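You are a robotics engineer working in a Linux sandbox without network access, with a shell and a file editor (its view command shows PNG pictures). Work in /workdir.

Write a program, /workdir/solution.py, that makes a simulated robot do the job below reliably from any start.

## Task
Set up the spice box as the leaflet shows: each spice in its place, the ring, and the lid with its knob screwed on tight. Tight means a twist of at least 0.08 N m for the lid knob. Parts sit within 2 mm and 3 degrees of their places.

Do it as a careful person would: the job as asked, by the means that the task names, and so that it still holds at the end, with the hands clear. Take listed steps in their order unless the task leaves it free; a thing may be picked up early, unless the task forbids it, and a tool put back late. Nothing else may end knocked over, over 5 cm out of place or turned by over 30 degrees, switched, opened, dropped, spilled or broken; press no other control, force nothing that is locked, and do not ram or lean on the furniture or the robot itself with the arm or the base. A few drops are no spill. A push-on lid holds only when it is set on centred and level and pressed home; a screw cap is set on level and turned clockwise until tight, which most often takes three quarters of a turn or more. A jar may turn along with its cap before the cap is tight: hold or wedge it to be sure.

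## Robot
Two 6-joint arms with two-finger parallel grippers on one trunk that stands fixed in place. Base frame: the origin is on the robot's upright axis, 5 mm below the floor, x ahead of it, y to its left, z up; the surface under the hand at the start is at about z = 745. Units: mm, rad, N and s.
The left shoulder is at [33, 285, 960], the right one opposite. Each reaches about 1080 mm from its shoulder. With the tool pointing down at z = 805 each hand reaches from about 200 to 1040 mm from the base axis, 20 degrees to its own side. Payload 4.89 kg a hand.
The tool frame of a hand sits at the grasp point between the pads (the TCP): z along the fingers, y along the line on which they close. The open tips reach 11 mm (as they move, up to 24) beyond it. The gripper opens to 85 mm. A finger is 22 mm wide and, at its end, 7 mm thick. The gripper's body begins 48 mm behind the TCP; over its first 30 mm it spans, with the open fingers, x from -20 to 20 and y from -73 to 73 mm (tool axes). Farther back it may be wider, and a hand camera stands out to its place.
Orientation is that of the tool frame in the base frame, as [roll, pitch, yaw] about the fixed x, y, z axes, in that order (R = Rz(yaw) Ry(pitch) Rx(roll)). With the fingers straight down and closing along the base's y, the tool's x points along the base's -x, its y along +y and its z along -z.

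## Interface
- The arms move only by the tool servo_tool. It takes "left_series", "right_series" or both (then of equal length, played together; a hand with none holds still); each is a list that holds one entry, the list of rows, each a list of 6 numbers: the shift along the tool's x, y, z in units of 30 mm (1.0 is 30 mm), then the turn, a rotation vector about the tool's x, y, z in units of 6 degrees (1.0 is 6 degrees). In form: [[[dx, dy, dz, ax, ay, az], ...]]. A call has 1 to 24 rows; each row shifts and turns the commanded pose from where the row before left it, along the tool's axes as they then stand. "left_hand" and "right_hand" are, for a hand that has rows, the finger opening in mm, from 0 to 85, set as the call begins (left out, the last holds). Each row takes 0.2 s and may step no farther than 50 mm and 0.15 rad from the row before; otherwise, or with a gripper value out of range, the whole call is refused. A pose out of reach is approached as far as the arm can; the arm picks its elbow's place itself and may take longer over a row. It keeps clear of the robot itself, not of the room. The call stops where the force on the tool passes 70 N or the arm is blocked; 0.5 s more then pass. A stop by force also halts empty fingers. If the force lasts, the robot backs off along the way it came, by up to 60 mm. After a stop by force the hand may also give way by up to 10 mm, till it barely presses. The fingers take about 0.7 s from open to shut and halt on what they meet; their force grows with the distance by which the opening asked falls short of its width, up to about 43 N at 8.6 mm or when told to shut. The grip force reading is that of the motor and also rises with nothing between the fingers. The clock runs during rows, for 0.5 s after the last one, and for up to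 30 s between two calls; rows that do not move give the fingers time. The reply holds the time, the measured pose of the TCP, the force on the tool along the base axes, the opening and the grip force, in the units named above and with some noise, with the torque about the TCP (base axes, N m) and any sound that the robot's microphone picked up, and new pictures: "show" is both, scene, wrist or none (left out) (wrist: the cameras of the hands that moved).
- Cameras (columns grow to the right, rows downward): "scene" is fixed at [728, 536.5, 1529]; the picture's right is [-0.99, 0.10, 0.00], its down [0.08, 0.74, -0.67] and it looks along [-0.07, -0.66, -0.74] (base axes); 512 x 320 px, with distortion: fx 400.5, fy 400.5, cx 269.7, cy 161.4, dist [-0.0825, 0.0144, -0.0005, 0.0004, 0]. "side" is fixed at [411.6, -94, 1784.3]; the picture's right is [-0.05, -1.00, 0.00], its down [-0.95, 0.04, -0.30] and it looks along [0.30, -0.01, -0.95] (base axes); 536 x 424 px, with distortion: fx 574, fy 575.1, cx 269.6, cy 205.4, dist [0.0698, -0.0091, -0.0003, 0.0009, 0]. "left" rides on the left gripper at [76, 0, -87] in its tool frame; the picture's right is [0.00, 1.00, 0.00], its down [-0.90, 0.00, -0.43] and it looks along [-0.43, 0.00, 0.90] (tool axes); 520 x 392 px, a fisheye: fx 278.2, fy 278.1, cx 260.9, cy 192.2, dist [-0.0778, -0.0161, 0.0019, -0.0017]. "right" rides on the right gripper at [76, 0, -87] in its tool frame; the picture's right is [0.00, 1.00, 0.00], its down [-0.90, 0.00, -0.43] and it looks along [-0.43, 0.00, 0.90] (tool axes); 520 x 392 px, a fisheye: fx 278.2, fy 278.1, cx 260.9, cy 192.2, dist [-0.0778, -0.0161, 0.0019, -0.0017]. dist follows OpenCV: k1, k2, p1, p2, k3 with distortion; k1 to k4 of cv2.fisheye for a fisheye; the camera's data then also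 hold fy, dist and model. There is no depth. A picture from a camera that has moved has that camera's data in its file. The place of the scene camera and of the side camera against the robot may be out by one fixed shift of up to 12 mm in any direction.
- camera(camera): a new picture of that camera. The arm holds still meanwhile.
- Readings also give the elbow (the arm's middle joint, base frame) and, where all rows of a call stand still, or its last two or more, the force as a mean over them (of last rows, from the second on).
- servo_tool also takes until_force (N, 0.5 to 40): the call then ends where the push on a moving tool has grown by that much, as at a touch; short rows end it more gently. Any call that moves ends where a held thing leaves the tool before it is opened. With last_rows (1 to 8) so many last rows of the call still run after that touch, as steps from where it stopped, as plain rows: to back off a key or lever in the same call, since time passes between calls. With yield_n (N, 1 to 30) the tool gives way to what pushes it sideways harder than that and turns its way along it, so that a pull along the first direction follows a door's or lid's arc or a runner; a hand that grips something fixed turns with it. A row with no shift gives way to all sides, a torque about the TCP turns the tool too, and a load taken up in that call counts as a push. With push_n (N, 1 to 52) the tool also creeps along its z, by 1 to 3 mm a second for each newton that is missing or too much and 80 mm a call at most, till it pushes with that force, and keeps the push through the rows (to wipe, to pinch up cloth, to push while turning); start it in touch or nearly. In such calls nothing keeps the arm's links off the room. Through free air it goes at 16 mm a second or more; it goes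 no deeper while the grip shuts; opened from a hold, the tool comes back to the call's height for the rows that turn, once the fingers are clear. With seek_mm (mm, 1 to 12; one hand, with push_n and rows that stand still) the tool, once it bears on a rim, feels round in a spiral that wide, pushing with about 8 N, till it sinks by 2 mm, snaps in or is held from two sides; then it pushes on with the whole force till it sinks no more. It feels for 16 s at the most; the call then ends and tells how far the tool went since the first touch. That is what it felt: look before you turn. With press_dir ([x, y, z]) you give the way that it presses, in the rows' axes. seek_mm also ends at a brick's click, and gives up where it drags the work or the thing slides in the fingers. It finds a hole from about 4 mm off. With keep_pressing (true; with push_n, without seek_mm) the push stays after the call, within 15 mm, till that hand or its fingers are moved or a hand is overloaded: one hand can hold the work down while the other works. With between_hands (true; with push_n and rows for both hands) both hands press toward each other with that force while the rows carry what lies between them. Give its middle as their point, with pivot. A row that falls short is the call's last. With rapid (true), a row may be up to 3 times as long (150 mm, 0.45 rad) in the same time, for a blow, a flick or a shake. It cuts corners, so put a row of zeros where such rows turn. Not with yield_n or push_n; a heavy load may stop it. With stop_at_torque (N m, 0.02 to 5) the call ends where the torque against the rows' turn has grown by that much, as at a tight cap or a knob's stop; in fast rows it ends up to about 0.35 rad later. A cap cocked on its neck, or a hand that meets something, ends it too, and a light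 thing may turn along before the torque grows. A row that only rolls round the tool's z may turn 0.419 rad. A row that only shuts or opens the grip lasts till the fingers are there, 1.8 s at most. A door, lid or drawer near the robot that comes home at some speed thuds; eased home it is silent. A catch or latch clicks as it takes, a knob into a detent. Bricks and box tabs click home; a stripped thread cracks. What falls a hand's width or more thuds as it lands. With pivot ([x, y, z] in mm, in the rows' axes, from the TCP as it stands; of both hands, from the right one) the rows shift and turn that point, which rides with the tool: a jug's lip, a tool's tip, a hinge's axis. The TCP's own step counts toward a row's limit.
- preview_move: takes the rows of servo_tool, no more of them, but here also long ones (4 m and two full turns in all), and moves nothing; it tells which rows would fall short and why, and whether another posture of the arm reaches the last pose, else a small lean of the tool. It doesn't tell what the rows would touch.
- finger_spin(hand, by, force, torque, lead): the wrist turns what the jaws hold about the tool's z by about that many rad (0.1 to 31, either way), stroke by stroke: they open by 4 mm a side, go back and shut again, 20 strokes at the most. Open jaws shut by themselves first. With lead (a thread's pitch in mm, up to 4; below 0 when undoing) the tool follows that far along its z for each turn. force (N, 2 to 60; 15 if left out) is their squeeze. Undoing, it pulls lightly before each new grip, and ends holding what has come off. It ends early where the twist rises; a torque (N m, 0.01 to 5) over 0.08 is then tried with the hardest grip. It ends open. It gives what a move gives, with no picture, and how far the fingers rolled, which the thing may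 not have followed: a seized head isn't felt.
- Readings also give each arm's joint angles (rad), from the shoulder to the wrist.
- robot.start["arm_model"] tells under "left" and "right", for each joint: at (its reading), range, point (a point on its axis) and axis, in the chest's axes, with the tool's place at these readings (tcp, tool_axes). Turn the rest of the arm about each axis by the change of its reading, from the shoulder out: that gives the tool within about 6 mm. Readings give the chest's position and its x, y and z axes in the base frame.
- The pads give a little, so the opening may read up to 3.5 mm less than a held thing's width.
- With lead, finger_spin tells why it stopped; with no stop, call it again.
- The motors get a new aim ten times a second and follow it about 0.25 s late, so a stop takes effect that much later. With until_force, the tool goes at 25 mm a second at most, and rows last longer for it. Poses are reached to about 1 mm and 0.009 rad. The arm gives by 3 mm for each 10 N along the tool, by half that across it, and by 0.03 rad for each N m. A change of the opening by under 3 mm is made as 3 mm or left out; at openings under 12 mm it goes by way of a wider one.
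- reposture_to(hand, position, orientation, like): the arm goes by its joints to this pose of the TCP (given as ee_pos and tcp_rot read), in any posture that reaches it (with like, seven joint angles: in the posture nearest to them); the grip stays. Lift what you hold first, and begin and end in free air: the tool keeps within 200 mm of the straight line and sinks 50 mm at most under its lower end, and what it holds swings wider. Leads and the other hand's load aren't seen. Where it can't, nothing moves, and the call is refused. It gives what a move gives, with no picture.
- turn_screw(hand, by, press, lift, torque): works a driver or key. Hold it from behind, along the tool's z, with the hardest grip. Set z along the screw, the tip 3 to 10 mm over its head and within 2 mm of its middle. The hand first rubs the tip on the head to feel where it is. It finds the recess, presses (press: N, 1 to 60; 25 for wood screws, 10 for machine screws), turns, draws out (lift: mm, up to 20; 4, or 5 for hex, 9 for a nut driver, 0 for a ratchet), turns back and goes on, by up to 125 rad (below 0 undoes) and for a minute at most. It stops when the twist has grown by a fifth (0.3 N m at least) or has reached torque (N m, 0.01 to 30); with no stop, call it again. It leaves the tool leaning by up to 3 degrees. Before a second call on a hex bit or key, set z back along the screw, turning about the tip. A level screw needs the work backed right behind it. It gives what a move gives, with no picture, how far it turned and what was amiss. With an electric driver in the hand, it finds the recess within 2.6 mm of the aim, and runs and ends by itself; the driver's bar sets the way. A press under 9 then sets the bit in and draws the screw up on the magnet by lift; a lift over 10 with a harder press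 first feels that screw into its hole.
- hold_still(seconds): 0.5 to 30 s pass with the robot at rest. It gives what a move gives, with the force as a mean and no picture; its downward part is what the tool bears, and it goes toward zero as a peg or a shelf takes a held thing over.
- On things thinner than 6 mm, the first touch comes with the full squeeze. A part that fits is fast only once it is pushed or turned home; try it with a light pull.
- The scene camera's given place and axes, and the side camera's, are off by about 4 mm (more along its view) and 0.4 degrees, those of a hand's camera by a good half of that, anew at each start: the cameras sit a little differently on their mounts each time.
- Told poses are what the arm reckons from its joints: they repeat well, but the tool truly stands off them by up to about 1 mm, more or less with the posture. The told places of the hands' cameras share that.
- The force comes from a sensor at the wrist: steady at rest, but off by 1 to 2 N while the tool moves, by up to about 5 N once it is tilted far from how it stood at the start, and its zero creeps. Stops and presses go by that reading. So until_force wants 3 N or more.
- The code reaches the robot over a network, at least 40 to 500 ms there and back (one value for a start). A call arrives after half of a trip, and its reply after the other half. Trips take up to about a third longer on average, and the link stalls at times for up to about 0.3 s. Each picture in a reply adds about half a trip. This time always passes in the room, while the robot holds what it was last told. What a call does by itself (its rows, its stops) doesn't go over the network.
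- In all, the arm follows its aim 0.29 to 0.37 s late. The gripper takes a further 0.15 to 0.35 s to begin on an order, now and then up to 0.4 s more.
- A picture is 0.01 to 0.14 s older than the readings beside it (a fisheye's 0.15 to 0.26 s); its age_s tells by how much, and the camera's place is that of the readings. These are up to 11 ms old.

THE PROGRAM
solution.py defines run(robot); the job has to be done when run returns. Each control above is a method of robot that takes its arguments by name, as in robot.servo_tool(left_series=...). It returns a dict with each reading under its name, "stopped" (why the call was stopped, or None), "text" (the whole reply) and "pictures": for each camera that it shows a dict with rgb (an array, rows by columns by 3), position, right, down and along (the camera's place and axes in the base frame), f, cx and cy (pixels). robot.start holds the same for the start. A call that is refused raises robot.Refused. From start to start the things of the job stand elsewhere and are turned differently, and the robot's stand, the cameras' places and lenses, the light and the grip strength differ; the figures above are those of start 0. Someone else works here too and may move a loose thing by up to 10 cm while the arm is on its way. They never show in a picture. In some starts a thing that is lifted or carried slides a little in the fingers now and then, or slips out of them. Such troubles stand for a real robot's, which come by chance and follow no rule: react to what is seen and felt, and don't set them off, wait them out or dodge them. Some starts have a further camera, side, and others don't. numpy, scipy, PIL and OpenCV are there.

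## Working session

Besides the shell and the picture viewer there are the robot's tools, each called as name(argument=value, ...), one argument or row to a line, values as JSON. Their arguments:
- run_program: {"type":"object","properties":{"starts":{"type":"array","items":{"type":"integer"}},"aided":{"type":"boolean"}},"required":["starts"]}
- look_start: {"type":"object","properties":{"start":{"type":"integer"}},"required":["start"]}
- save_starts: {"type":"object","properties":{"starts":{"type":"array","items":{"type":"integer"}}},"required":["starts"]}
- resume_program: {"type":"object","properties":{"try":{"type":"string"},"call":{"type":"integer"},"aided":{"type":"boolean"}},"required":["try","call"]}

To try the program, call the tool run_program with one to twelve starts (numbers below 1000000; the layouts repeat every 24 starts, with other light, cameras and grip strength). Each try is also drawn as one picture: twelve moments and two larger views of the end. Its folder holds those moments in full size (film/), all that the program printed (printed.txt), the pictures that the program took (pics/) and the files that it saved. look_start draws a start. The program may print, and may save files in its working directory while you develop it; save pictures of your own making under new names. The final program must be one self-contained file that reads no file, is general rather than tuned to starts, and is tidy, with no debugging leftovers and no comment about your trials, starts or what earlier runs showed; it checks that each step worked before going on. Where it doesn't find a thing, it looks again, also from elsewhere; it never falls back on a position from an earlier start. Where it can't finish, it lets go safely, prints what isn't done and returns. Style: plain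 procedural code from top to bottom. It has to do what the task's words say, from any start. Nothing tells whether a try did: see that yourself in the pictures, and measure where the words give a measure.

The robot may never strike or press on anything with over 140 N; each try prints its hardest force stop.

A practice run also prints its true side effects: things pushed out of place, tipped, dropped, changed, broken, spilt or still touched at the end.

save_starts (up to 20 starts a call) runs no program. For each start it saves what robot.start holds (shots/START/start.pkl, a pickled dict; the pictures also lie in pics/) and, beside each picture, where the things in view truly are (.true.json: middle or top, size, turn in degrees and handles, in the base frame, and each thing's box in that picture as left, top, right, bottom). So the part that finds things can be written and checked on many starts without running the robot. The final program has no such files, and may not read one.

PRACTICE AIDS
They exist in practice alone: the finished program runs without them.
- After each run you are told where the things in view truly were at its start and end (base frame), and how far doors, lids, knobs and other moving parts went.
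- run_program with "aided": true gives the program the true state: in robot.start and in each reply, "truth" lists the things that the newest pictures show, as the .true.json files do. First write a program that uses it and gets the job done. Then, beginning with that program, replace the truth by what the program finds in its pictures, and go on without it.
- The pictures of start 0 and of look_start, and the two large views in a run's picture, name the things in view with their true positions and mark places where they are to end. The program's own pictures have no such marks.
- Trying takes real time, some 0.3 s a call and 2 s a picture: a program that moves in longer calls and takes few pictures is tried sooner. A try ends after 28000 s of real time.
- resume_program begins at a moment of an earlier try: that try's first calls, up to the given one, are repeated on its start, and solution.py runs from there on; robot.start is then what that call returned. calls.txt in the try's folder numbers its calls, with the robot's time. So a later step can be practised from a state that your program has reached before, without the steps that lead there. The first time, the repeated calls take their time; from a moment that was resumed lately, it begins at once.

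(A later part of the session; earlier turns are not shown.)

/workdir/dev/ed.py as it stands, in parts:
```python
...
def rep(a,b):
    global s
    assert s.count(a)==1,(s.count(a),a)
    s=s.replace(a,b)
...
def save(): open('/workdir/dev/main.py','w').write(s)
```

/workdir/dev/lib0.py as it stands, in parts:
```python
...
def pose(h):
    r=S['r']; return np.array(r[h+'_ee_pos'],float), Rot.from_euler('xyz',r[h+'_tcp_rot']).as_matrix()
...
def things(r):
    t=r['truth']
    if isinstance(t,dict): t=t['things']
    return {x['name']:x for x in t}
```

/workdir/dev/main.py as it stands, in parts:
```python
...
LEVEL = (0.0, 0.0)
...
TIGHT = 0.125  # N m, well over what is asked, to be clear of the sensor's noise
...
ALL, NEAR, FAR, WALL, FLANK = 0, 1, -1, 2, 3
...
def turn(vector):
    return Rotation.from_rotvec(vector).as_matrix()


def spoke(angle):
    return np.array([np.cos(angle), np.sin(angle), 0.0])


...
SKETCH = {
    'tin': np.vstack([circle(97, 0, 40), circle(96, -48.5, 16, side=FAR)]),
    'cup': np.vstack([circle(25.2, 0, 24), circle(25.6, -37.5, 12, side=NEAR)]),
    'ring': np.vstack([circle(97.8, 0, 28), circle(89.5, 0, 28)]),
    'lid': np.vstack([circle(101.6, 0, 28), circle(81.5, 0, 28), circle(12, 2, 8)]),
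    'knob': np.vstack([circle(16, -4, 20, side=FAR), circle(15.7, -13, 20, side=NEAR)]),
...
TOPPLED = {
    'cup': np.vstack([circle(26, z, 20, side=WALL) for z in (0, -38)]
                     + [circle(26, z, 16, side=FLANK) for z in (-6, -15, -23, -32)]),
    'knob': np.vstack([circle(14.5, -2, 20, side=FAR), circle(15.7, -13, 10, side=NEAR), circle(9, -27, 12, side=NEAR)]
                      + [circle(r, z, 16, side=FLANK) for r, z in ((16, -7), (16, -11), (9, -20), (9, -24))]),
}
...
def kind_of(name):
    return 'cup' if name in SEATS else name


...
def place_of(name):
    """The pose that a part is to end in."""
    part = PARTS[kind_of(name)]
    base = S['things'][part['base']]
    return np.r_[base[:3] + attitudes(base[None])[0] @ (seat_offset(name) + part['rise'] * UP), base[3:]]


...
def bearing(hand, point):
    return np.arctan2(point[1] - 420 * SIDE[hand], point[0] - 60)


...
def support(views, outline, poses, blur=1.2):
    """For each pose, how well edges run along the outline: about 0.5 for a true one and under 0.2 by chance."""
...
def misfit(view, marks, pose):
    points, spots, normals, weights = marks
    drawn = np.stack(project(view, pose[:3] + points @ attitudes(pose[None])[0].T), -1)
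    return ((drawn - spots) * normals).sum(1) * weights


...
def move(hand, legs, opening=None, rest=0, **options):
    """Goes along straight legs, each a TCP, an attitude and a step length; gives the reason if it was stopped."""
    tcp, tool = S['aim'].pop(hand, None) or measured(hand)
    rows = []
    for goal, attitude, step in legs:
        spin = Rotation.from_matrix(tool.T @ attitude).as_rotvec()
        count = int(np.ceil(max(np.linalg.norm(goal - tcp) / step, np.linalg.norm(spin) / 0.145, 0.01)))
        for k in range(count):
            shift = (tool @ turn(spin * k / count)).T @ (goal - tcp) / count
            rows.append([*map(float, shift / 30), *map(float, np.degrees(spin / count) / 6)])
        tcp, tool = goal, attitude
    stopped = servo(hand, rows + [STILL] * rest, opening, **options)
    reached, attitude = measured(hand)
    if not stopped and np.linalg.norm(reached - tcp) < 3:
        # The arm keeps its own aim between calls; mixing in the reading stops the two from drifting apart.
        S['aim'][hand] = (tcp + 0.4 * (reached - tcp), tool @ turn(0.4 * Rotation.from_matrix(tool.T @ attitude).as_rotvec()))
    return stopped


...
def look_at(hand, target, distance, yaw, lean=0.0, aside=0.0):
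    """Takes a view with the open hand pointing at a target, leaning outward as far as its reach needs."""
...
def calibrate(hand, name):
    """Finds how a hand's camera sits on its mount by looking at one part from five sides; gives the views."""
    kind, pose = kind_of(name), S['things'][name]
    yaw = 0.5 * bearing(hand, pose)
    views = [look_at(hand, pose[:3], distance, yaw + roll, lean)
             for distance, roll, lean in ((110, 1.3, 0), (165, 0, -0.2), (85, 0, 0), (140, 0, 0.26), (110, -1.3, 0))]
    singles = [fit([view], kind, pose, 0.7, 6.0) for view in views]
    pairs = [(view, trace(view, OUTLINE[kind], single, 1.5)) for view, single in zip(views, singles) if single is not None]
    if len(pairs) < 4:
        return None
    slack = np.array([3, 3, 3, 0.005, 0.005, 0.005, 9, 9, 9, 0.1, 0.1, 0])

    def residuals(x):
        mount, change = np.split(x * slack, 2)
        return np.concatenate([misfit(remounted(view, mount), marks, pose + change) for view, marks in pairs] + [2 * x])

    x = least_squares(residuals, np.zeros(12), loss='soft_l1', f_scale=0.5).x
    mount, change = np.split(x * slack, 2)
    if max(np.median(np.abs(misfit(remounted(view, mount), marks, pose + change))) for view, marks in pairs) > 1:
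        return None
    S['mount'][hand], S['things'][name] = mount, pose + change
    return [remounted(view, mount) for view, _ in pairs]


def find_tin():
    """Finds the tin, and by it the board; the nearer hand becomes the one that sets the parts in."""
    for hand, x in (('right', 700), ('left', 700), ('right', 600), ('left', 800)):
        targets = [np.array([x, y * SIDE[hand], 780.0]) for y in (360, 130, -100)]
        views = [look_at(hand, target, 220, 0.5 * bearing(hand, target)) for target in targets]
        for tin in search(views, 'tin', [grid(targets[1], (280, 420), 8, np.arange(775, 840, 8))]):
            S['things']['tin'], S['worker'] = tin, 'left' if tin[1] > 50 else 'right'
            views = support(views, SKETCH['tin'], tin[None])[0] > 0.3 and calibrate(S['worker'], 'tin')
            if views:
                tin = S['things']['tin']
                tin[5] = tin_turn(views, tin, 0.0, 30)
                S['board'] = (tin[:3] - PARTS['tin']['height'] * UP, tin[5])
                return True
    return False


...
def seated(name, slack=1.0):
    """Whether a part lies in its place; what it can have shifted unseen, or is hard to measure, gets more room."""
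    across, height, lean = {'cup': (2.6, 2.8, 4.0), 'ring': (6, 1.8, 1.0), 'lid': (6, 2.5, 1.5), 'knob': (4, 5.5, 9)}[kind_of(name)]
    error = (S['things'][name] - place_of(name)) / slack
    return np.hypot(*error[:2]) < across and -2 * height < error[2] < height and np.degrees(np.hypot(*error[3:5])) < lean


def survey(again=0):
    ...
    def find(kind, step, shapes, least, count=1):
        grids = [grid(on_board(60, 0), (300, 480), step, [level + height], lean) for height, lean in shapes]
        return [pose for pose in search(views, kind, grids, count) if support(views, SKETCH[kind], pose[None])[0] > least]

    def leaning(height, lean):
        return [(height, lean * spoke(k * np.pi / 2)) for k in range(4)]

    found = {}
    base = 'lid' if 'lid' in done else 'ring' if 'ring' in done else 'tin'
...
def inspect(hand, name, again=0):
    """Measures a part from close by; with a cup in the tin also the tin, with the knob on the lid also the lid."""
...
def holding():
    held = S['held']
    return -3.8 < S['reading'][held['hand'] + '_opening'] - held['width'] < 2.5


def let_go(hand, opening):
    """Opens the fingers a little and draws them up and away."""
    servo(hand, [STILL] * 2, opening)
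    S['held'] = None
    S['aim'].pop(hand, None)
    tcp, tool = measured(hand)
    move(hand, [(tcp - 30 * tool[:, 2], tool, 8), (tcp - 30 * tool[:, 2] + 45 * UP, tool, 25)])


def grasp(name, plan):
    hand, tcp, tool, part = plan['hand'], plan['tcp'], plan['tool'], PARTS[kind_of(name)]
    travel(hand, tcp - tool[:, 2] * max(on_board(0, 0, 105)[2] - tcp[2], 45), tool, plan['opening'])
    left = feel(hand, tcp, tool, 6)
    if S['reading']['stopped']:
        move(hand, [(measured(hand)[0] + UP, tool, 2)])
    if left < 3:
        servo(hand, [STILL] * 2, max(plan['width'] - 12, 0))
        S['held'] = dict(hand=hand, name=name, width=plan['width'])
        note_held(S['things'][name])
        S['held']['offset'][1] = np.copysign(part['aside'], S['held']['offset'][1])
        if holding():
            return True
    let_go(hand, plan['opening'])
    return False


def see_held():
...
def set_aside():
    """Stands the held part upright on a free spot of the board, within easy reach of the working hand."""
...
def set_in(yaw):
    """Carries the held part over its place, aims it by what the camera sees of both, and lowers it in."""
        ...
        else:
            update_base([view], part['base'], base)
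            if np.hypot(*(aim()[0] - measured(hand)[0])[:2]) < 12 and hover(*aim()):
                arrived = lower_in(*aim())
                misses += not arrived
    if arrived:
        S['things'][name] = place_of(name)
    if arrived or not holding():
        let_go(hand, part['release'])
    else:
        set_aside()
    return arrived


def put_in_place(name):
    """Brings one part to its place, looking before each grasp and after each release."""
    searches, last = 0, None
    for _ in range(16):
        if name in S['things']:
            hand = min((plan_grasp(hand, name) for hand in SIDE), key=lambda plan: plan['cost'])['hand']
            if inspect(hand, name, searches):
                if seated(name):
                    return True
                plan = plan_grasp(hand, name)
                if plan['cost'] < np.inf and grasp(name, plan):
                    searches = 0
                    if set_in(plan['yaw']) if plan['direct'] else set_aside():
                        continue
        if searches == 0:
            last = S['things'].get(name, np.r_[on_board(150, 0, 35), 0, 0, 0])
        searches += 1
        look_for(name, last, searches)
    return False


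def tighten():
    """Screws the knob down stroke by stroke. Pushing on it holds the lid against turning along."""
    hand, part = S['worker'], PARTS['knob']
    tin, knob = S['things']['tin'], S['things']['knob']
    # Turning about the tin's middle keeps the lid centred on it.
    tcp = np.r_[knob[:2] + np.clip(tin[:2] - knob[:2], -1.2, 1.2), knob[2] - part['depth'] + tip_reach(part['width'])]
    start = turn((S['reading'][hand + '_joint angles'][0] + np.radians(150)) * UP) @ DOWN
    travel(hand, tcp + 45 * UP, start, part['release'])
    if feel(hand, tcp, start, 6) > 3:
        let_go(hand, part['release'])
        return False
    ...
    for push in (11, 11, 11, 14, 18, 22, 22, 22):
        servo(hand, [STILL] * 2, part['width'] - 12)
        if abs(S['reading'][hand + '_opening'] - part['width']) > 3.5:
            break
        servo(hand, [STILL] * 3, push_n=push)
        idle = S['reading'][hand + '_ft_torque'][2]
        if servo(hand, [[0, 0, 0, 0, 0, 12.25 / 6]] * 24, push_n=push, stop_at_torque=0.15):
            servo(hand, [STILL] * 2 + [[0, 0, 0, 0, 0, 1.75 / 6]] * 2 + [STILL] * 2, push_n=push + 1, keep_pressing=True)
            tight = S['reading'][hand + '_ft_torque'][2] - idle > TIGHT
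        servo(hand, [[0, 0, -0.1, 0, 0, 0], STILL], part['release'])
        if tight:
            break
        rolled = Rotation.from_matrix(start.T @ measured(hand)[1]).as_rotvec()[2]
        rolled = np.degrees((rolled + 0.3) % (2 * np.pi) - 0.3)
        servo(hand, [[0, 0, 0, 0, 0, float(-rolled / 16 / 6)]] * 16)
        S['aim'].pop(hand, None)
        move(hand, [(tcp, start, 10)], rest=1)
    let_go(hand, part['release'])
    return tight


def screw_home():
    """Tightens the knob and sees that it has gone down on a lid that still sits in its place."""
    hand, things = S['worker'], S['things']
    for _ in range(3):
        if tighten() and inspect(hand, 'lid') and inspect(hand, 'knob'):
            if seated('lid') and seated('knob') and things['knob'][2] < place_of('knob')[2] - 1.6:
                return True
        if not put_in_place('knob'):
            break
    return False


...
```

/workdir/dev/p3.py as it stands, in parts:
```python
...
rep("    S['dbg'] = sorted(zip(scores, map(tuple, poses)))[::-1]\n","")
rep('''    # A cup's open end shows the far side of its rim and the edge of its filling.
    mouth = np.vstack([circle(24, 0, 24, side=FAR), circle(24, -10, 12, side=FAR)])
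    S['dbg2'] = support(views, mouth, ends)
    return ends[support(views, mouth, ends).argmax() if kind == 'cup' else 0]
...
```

View /workdir/dev/a.png

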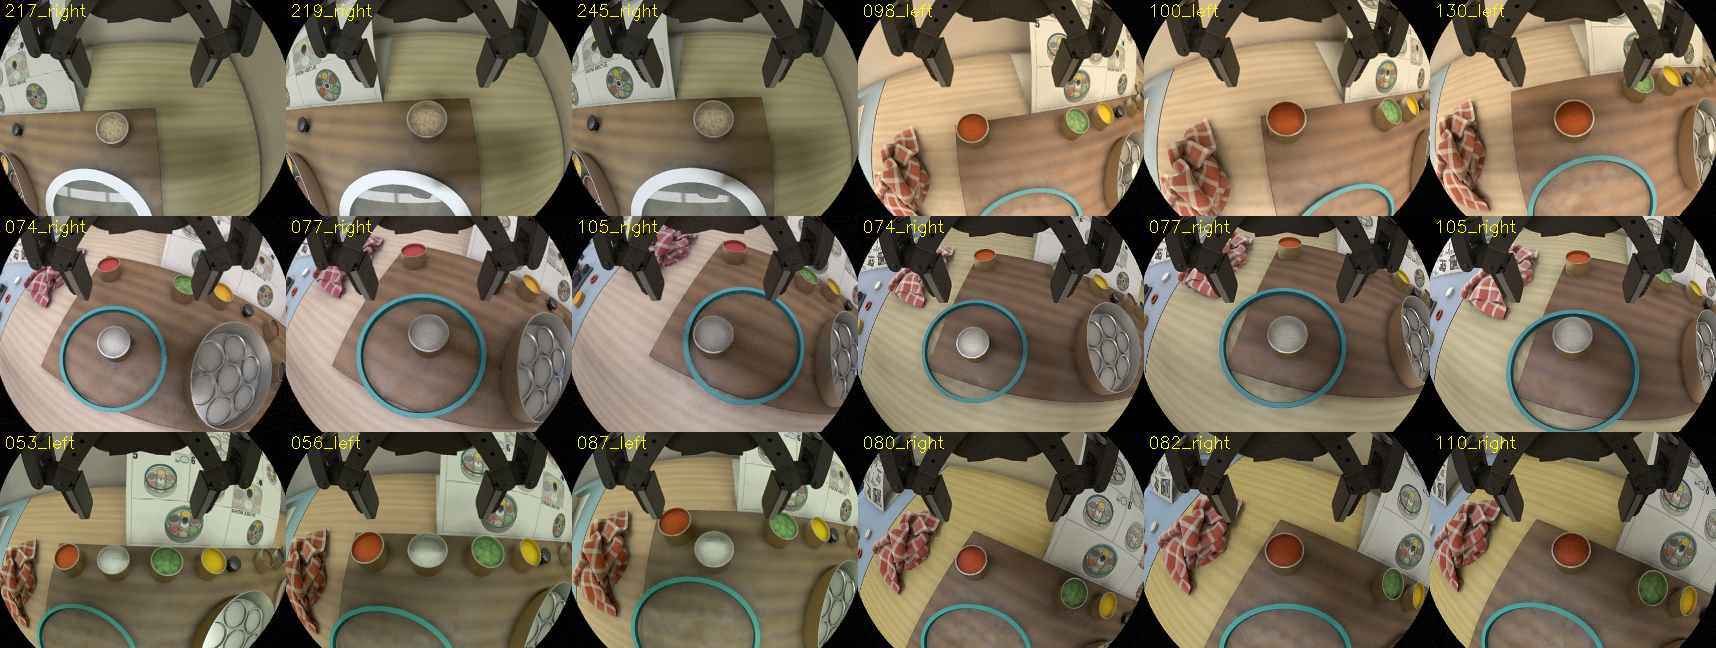

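```bash
cd /workdir/dev; cat ed.py; awk 'length>124{print FILENAME":"NR": "length": "$0}' main.py
```

```text
import re
s=open('/workdir/dev/main.py').read()
def rep(a,b):
    global s
    assert s.count(a)==1,(s.count(a),a)
    s=s.replace(a,b)
def fun(name,text):
    global s
    m=re.search(r'^def %s\(.*?(?=\n\n\n|\Z)'%name,s,re.S|re.M)
    assert m,name
    s=s[:m.start()]+text.strip('\n')+('\n' if m.end()==len(s) else '')+s[m.end():]
def save(): open('/workdir/dev/main.py','w').write(s)
main.py:262: 127:     return dict(view, position=view['position'] + view['tool'] @ mount[:3], axes=turn(view['tool'] @ mount[3:]) @ view['axes'])
main.py:326: 129:     facing = np.select([side == FLANK, side == WALL], [away ** 2 < 0.038 * (1 - steep ** 2), away < 0], away * steep * side <= 0)
main.py:398: 127:     return support([view], SKETCH[kind], pose[None])[0] + (np.abs(misfit(view, marks, pose)) < 0.8 * marks[3]).sum() / expected
main.py:443: 125:     # A cup's open end shows the far side of its rim and the edge of its filling; an unseen end is likelier than a plain one.
main.py:470: 128:     if lying is not None and support(views, TOPPLED[kind], lying[None])[0] > support(views, SKETCH[kind], pose[None])[0] + 0.09:
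main.py:554: 126:         S['aim'][hand] = (tcp + 0.4 * (reached - tcp), tool @ turn(0.4 * Rotation.from_matrix(tool.T @ attitude).as_rotvec()))
main.py:657: 132:     across, height, lean = {'cup': (2.6, 2.8, 4.0), 'ring': (6, 1.8, 1.0), 'lid': (6, 2.5, 1.5), 'knob': (4, 5.5, 9)}[kind_of(name)]
main.py:683: 133:         cups = find('cup', 5, [(40, LEVEL), (29, LEVEL), (79, LEVEL)] + leaning(33, 0.33) + leaning(48, 0.33) * bool(again), 0.34, 9)
main.py:687: 132:     for kind, step, heights, least in (('ring', 7, (12, 3, 60), 0.36), ('lid', 7, (19, 10, 65), 0.36), ('knob', 4, (25, 90), 0.43)):
main.py:709: 141:     views = views + [look_at(hand, pose[:3], 120, 0.5 * bearing(hand, pose) + roll, aside=aside) for roll, aside in ((0.9, -80), (-0.9, 80))]
```

```bash
cd /workdir/dev; python - <<'E'
from ed import *
rep("""    return dict(view, position=view['position'] + view['tool'] @ mount[:3], axes=turn(view['tool'] @ mount[3:]) @ view['axes'])
""","""    shift, spin = view['tool'] @ mount[:3], view['tool'] @ mount[3:]
    return dict(view, position=view['position'] + shift, axes=turn(spin) @ view['axes'])
""")
rep("""    facing = np.select([side == FLANK, side == WALL], [away ** 2 < 0.038 * (1 - steep ** 2), away < 0], away * steep * side <= 0)
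""","""    edge_on = away ** 2 < 0.038 * (1 - steep ** 2)
    facing = np.select([side == FLANK, side == WALL], [edge_on, away < 0], away * steep * side <= 0)
""")
rep("""    return support([view], SKETCH[kind], pose[None])[0] + (np.abs(misfit(view, marks, pose)) < 0.8 * marks[3]).sum() / expected
""","""    on_edge = (np.abs(misfit(view, marks, pose)) < 0.8 * marks[3]).sum()
    return support([view], SKETCH[kind], pose[None])[0] + on_edge / expected
""")
rep("""    # A cup's open end shows the far side of its rim and the edge of its filling; an unseen end is likelier than a plain one.
""","""    # A cup's open end shows the far side of its rim and the edge of its filling.
    # An end that is out of view is likelier the open one than an end that looks plain.
""")
rep("""    if lying is not None and support(views, TOPPLED[kind], lying[None])[0] > support(views, SKETCH[kind], pose[None])[0] + 0.09:
""","""    standing = support(views, SKETCH[kind], pose[None])[0]
    if lying is not None and support(views, TOPPLED[kind], lying[None])[0] > standing + 0.09:
""")
rep("""        S['aim'][hand] = (tcp + 0.4 * (reached - tcp), tool @ turn(0.4 * Rotation.from_matrix(tool.T @ attitude).as_rotvec()))
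""","""        spin = Rotation.from_matrix(tool.T @ attitude).as_rotvec()
        S['aim'][hand] = (tcp + 0.4 * (reached - tcp), tool @ turn(0.4 * spin))
""")
rep("""    across, height, lean = {'cup': (2.6, 2.8, 4.0), 'ring': (6, 1.8, 1.0), 'lid': (6, 2.5, 1.5), 'knob': (4, 5.5, 9)}[kind_of(name)]
""","""    limits = {'cup': (2.6, 2.8, 4.0), 'ring': (6, 1.8, 1.0), 'lid': (6, 2.5, 1.5), 'knob': (4, 5.5, 9)}
    across, height, lean = limits[kind_of(name)]
""")
rep("""    def leaning(height, lean):
        return [(height, lean * spoke(k * np.pi / 2)) for k in range(4)]

""","")
rep("""        cups = find('cup', 5, [(40, LEVEL), (29, LEVEL), (79, LEVEL)] + leaning(33, 0.33) + leaning(48, 0.33) * bool(again), 0.34, 9)
""","""        leaning = [(height, 0.33 * spoke(k * np.pi / 2)) for height in ((33, 48) if again else (33,)) for k in range(4)]
        cups = find('cup', 5, [(40, LEVEL), (29, LEVEL), (79, LEVEL)] + leaning, 0.34, 9)
""")
rep("""    for kind, step, heights, least in (('ring', 7, (12, 3, 60), 0.36), ('lid', 7, (19, 10, 65), 0.36), ('knob', 4, (25, 90), 0.43)):
""","""    others = ('ring', 7, (12, 3, 60), 0.36), ('lid', 7, (19, 10, 65), 0.36), ('knob', 4, (25, 90), 0.43)
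    for kind, step, heights, least in others:
""")
rep("""    views = views + [look_at(hand, pose[:3], 120, 0.5 * bearing(hand, pose) + roll, aside=aside) for roll, aside in ((0.9, -80), (-0.9, 80))]
""","""    yaw = 0.5 * bearing(hand, pose)
    views = views + [look_at(hand, pose[:3], 120, yaw + roll, aside=aside) for roll, aside in ((0.9, -80), (-0.9, 80))]
""")
rep("""                    if set_in(plan['yaw']) if plan['direct'] else set_aside():
                        continue
""","""                    set_down = set_in(plan['yaw']) if plan['direct'] else set_aside()
                    if set_down:
                        continue
""")
rep("""            views = support(views, SKETCH['tin'], tin[None])[0] > 0.3 and calibrate(S['worker'], 'tin')
""","""            views = calibrate(S['worker'], 'tin') if support(views, SKETCH['tin'], tin[None])[0] > 0.3 else None
""")
rep("""
S = {}
""","""
# What is known at the moment: the last reading, the poses of the parts, what is held and which steps are done.
S = {}
""")
rep('''    """Opens the fingers a little and draws them up and away."""
''','''    """Opens the fingers a little and draws them up and away."""
    if S['held'] and not holding():
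        print(f"The {S['held']['name']} has slipped out of the fingers.")
''')
rep("""        if holding():
            return True
    let_go(hand, plan['opening'])
""","""        if holding():
            return True
    print(f'The fingers have missed the {name}.')
    S['held'] = None
    let_go(hand, plan['opening'])
""")
rep('''def grasp(name, plan):
''','''def grasp(name, plan):
    """Takes hold of a part as planned; tells whether it is between the fingers."""
''')
rep('''    """Screws the knob down stroke by stroke. Pushing on it holds the lid against turning along."""
''','''    """Screws the knob down stroke by stroke; gives the twist that it bore. Pushing on it holds the lid still."""
''')
rep("""        let_go(hand, part['release'])
        return False
    tight = False
""","""        let_go(hand, part['release'])
        return 0.0
    twist = 0.0
""")
rep("""            tight = S['reading'][hand + '_ft_torque'][2] - idle > TIGHT
""","""            twist = S['reading'][hand + '_ft_torque'][2] - idle
""")
rep("""        if tight:
            break
""","""        if twist > TIGHT:
            break
""")
rep("""    return tight
""","""    return twist
""")
rep("""        if tighten() and inspect(hand, 'lid') and inspect(hand, 'knob'):
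            if seated('lid') and seated('knob') and things['knob'][2] < place_of('knob')[2] - 1.6:
""","""        twist = tighten()
        if twist > TIGHT and inspect(hand, 'lid') and inspect(hand, 'knob'):
            if seated('lid') and seated('knob') and things['knob'][2] < place_of('knob')[2] - 1.6:
                print(f'The knob is tight at {twist:.2f} N m.')
""")
save()
E
cd ..; cp dev/main.py dev/main_v9.py; cp dev/main.py solution.py; python -c "import solution" && diff dev/main_v8.py solution.py; awk 'length>124' solution.py | wc -l
```

```text
59a60
> # What is known at the moment: the last reading, the poses of the parts, what is held and which steps are done.
262c263,264
<     return dict(view, position=view['position'] + view['tool'] @ mount[:3], axes=turn(view['tool'] @ mount[3:]) @ view['axes'])
---
>     shift, spin = view['tool'] @ mount[:3], view['tool'] @ mount[3:]
>     return dict(view, position=view['position'] + shift, axes=turn(spin) @ view['axes'])
326c328,329
<     facing = np.select([side == FLANK, side == WALL], [away ** 2 < 0.038 * (1 - steep ** 2), away < 0], away * steep * side <= 0)
---
>     edge_on = away ** 2 < 0.038 * (1 - steep ** 2)
>     facing = np.select([side == FLANK, side == WALL], [edge_on, away < 0], away * steep * side <= 0)
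398c401,402
<     return support([view], SKETCH[kind], pose[None])[0] + (np.abs(misfit(view, marks, pose)) < 0.8 * marks[3]).sum() / expected
---
>     on_edge = (np.abs(misfit(view, marks, pose)) < 0.8 * marks[3]).sum()
>     return support([view], SKETCH[kind], pose[None])[0] + on_edge / expected
443c447,448
<     # A cup's open end shows the far side of its rim and the edge of its filling; an unseen end is likelier than a plain one.
---
>     # A cup's open end shows the far side of its rim and the edge of its filling.
>     # An end that is out of view is likelier the open one than an end that looks plain.
470c475,476
<     if lying is not None and support(views, TOPPLED[kind], lying[None])[0] > support(views, SKETCH[kind], pose[None])[0] + 0.09:
---
>     standing = support(views, SKETCH[kind], pose[None])[0]
>     if lying is not None and support(views, TOPPLED[kind], lying[None])[0] > standing + 0.09:
554c560,561
<         S['aim'][hand] = (tcp + 0.4 * (reached - tcp), tool @ turn(0.4 * Rotation.from_matrix(tool.T @ attitude).as_rotvec()))
---
>         spin = Rotation.from_matrix(tool.T @ attitude).as_rotvec()
>         S['aim'][hand] = (tcp + 0.4 * (reached - tcp), tool @ turn(0.4 * spin))
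634c641
<             views = support(views, SKETCH['tin'], tin[None])[0] > 0.3 and calibrate(S['worker'], 'tin')
---
>             views = calibrate(S['worker'], 'tin') if support(views, SKETCH['tin'], tin[None])[0] > 0.3 else None
657c664,665
<     across, height, lean = {'cup': (2.6, 2.8, 4.0), 'ring': (6, 1.8, 1.0), 'lid': (6, 2.5, 1.5), 'knob': (4, 5.5, 9)}[kind_of(name)]
---
>     limits = {'cup': (2.6, 2.8, 4.0), 'ring': (6, 1.8, 1.0), 'lid': (6, 2.5, 1.5), 'knob': (4, 5.5, 9)}
>     across, height, lean = limits[kind_of(name)]
675,677d682
<     def leaning(height, lean):
<         return [(height, lean * spoke(k * np.pi / 2)) for k in range(4)]
< 
683c688,689
<         cups = find('cup', 5, [(40, LEVEL), (29, LEVEL), (79, LEVEL)] + leaning(33, 0.33) + leaning(48, 0.33) * bool(again), 0.34, 9)
---
>         leaning = [(height, 0.33 * spoke(k * np.pi / 2)) for height in ((33, 48) if again else (33,)) for k in range(4)]
>         cups = find('cup', 5, [(40, LEVEL), (29, LEVEL), (79, LEVEL)] + leaning, 0.34, 9)
687c693,694
<     for kind, step, heights, least in (('ring', 7, (12, 3, 60), 0.36), ('lid', 7, (19, 10, 65), 0.36), ('knob', 4, (25, 90), 0.43)):
---
>     others = ('ring', 7, (12, 3, 60), 0.36), ('lid', 7, (19, 10, 65), 0.36), ('knob', 4, (25, 90), 0.43)
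>     for kind, step, heights, least in others:
709c716,717
<     views = views + [look_at(hand, pose[:3], 120, 0.5 * bearing(hand, pose) + roll, aside=aside) for roll, aside in ((0.9, -80), (-0.9, 80))]
---
>     yaw = 0.5 * bearing(hand, pose)
>     views = views + [look_at(hand, pose[:3], 120, yaw + roll, aside=aside) for roll, aside in ((0.9, -80), (-0.9, 80))]
805a814,815
>     if S['held'] and not holding():
>         print(f"The {S['held']['name']} has slipped out of the fingers.")
813a824
>     """Takes hold of a part as planned; tells whether it is between the fingers."""
825a837,838
>     print(f'The fingers have missed the {name}.')
>     S['held'] = None
973c986,987
<                     if set_in(plan['yaw']) if plan['direct'] else set_aside():
---
>                     set_down = set_in(plan['yaw']) if plan['direct'] else set_aside()
>                     if set_down:
983c997
<     """Screws the knob down stroke by stroke. Pushing on it holds the lid against turning along."""
---
>     """Screws the knob down stroke by stroke; gives the twist that it bore. Pushing on it holds the lid still."""
992,993c1006,1007
<         return False
<     tight = False
---
>         return 0.0
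>     twist = 0.0
1002c1016
<             tight = S['reading'][hand + '_ft_torque'][2] - idle > TIGHT
---
>             twist = S['reading'][hand + '_ft_torque'][2] - idle
1004c1018
<         if tight:
---
>         if twist > TIGHT:
1012c1026
<     return tight
---
>     return twist
1019c1033,1034
<         if tighten() and inspect(hand, 'lid') and inspect(hand, 'knob'):
---
>         twist = tighten()
>         if twist > TIGHT and inspect(hand, 'lid') and inspect(hand, 'knob'):
1020a1036
>                 print(f'The knob is tight at {twist:.2f} N m.')
0
```

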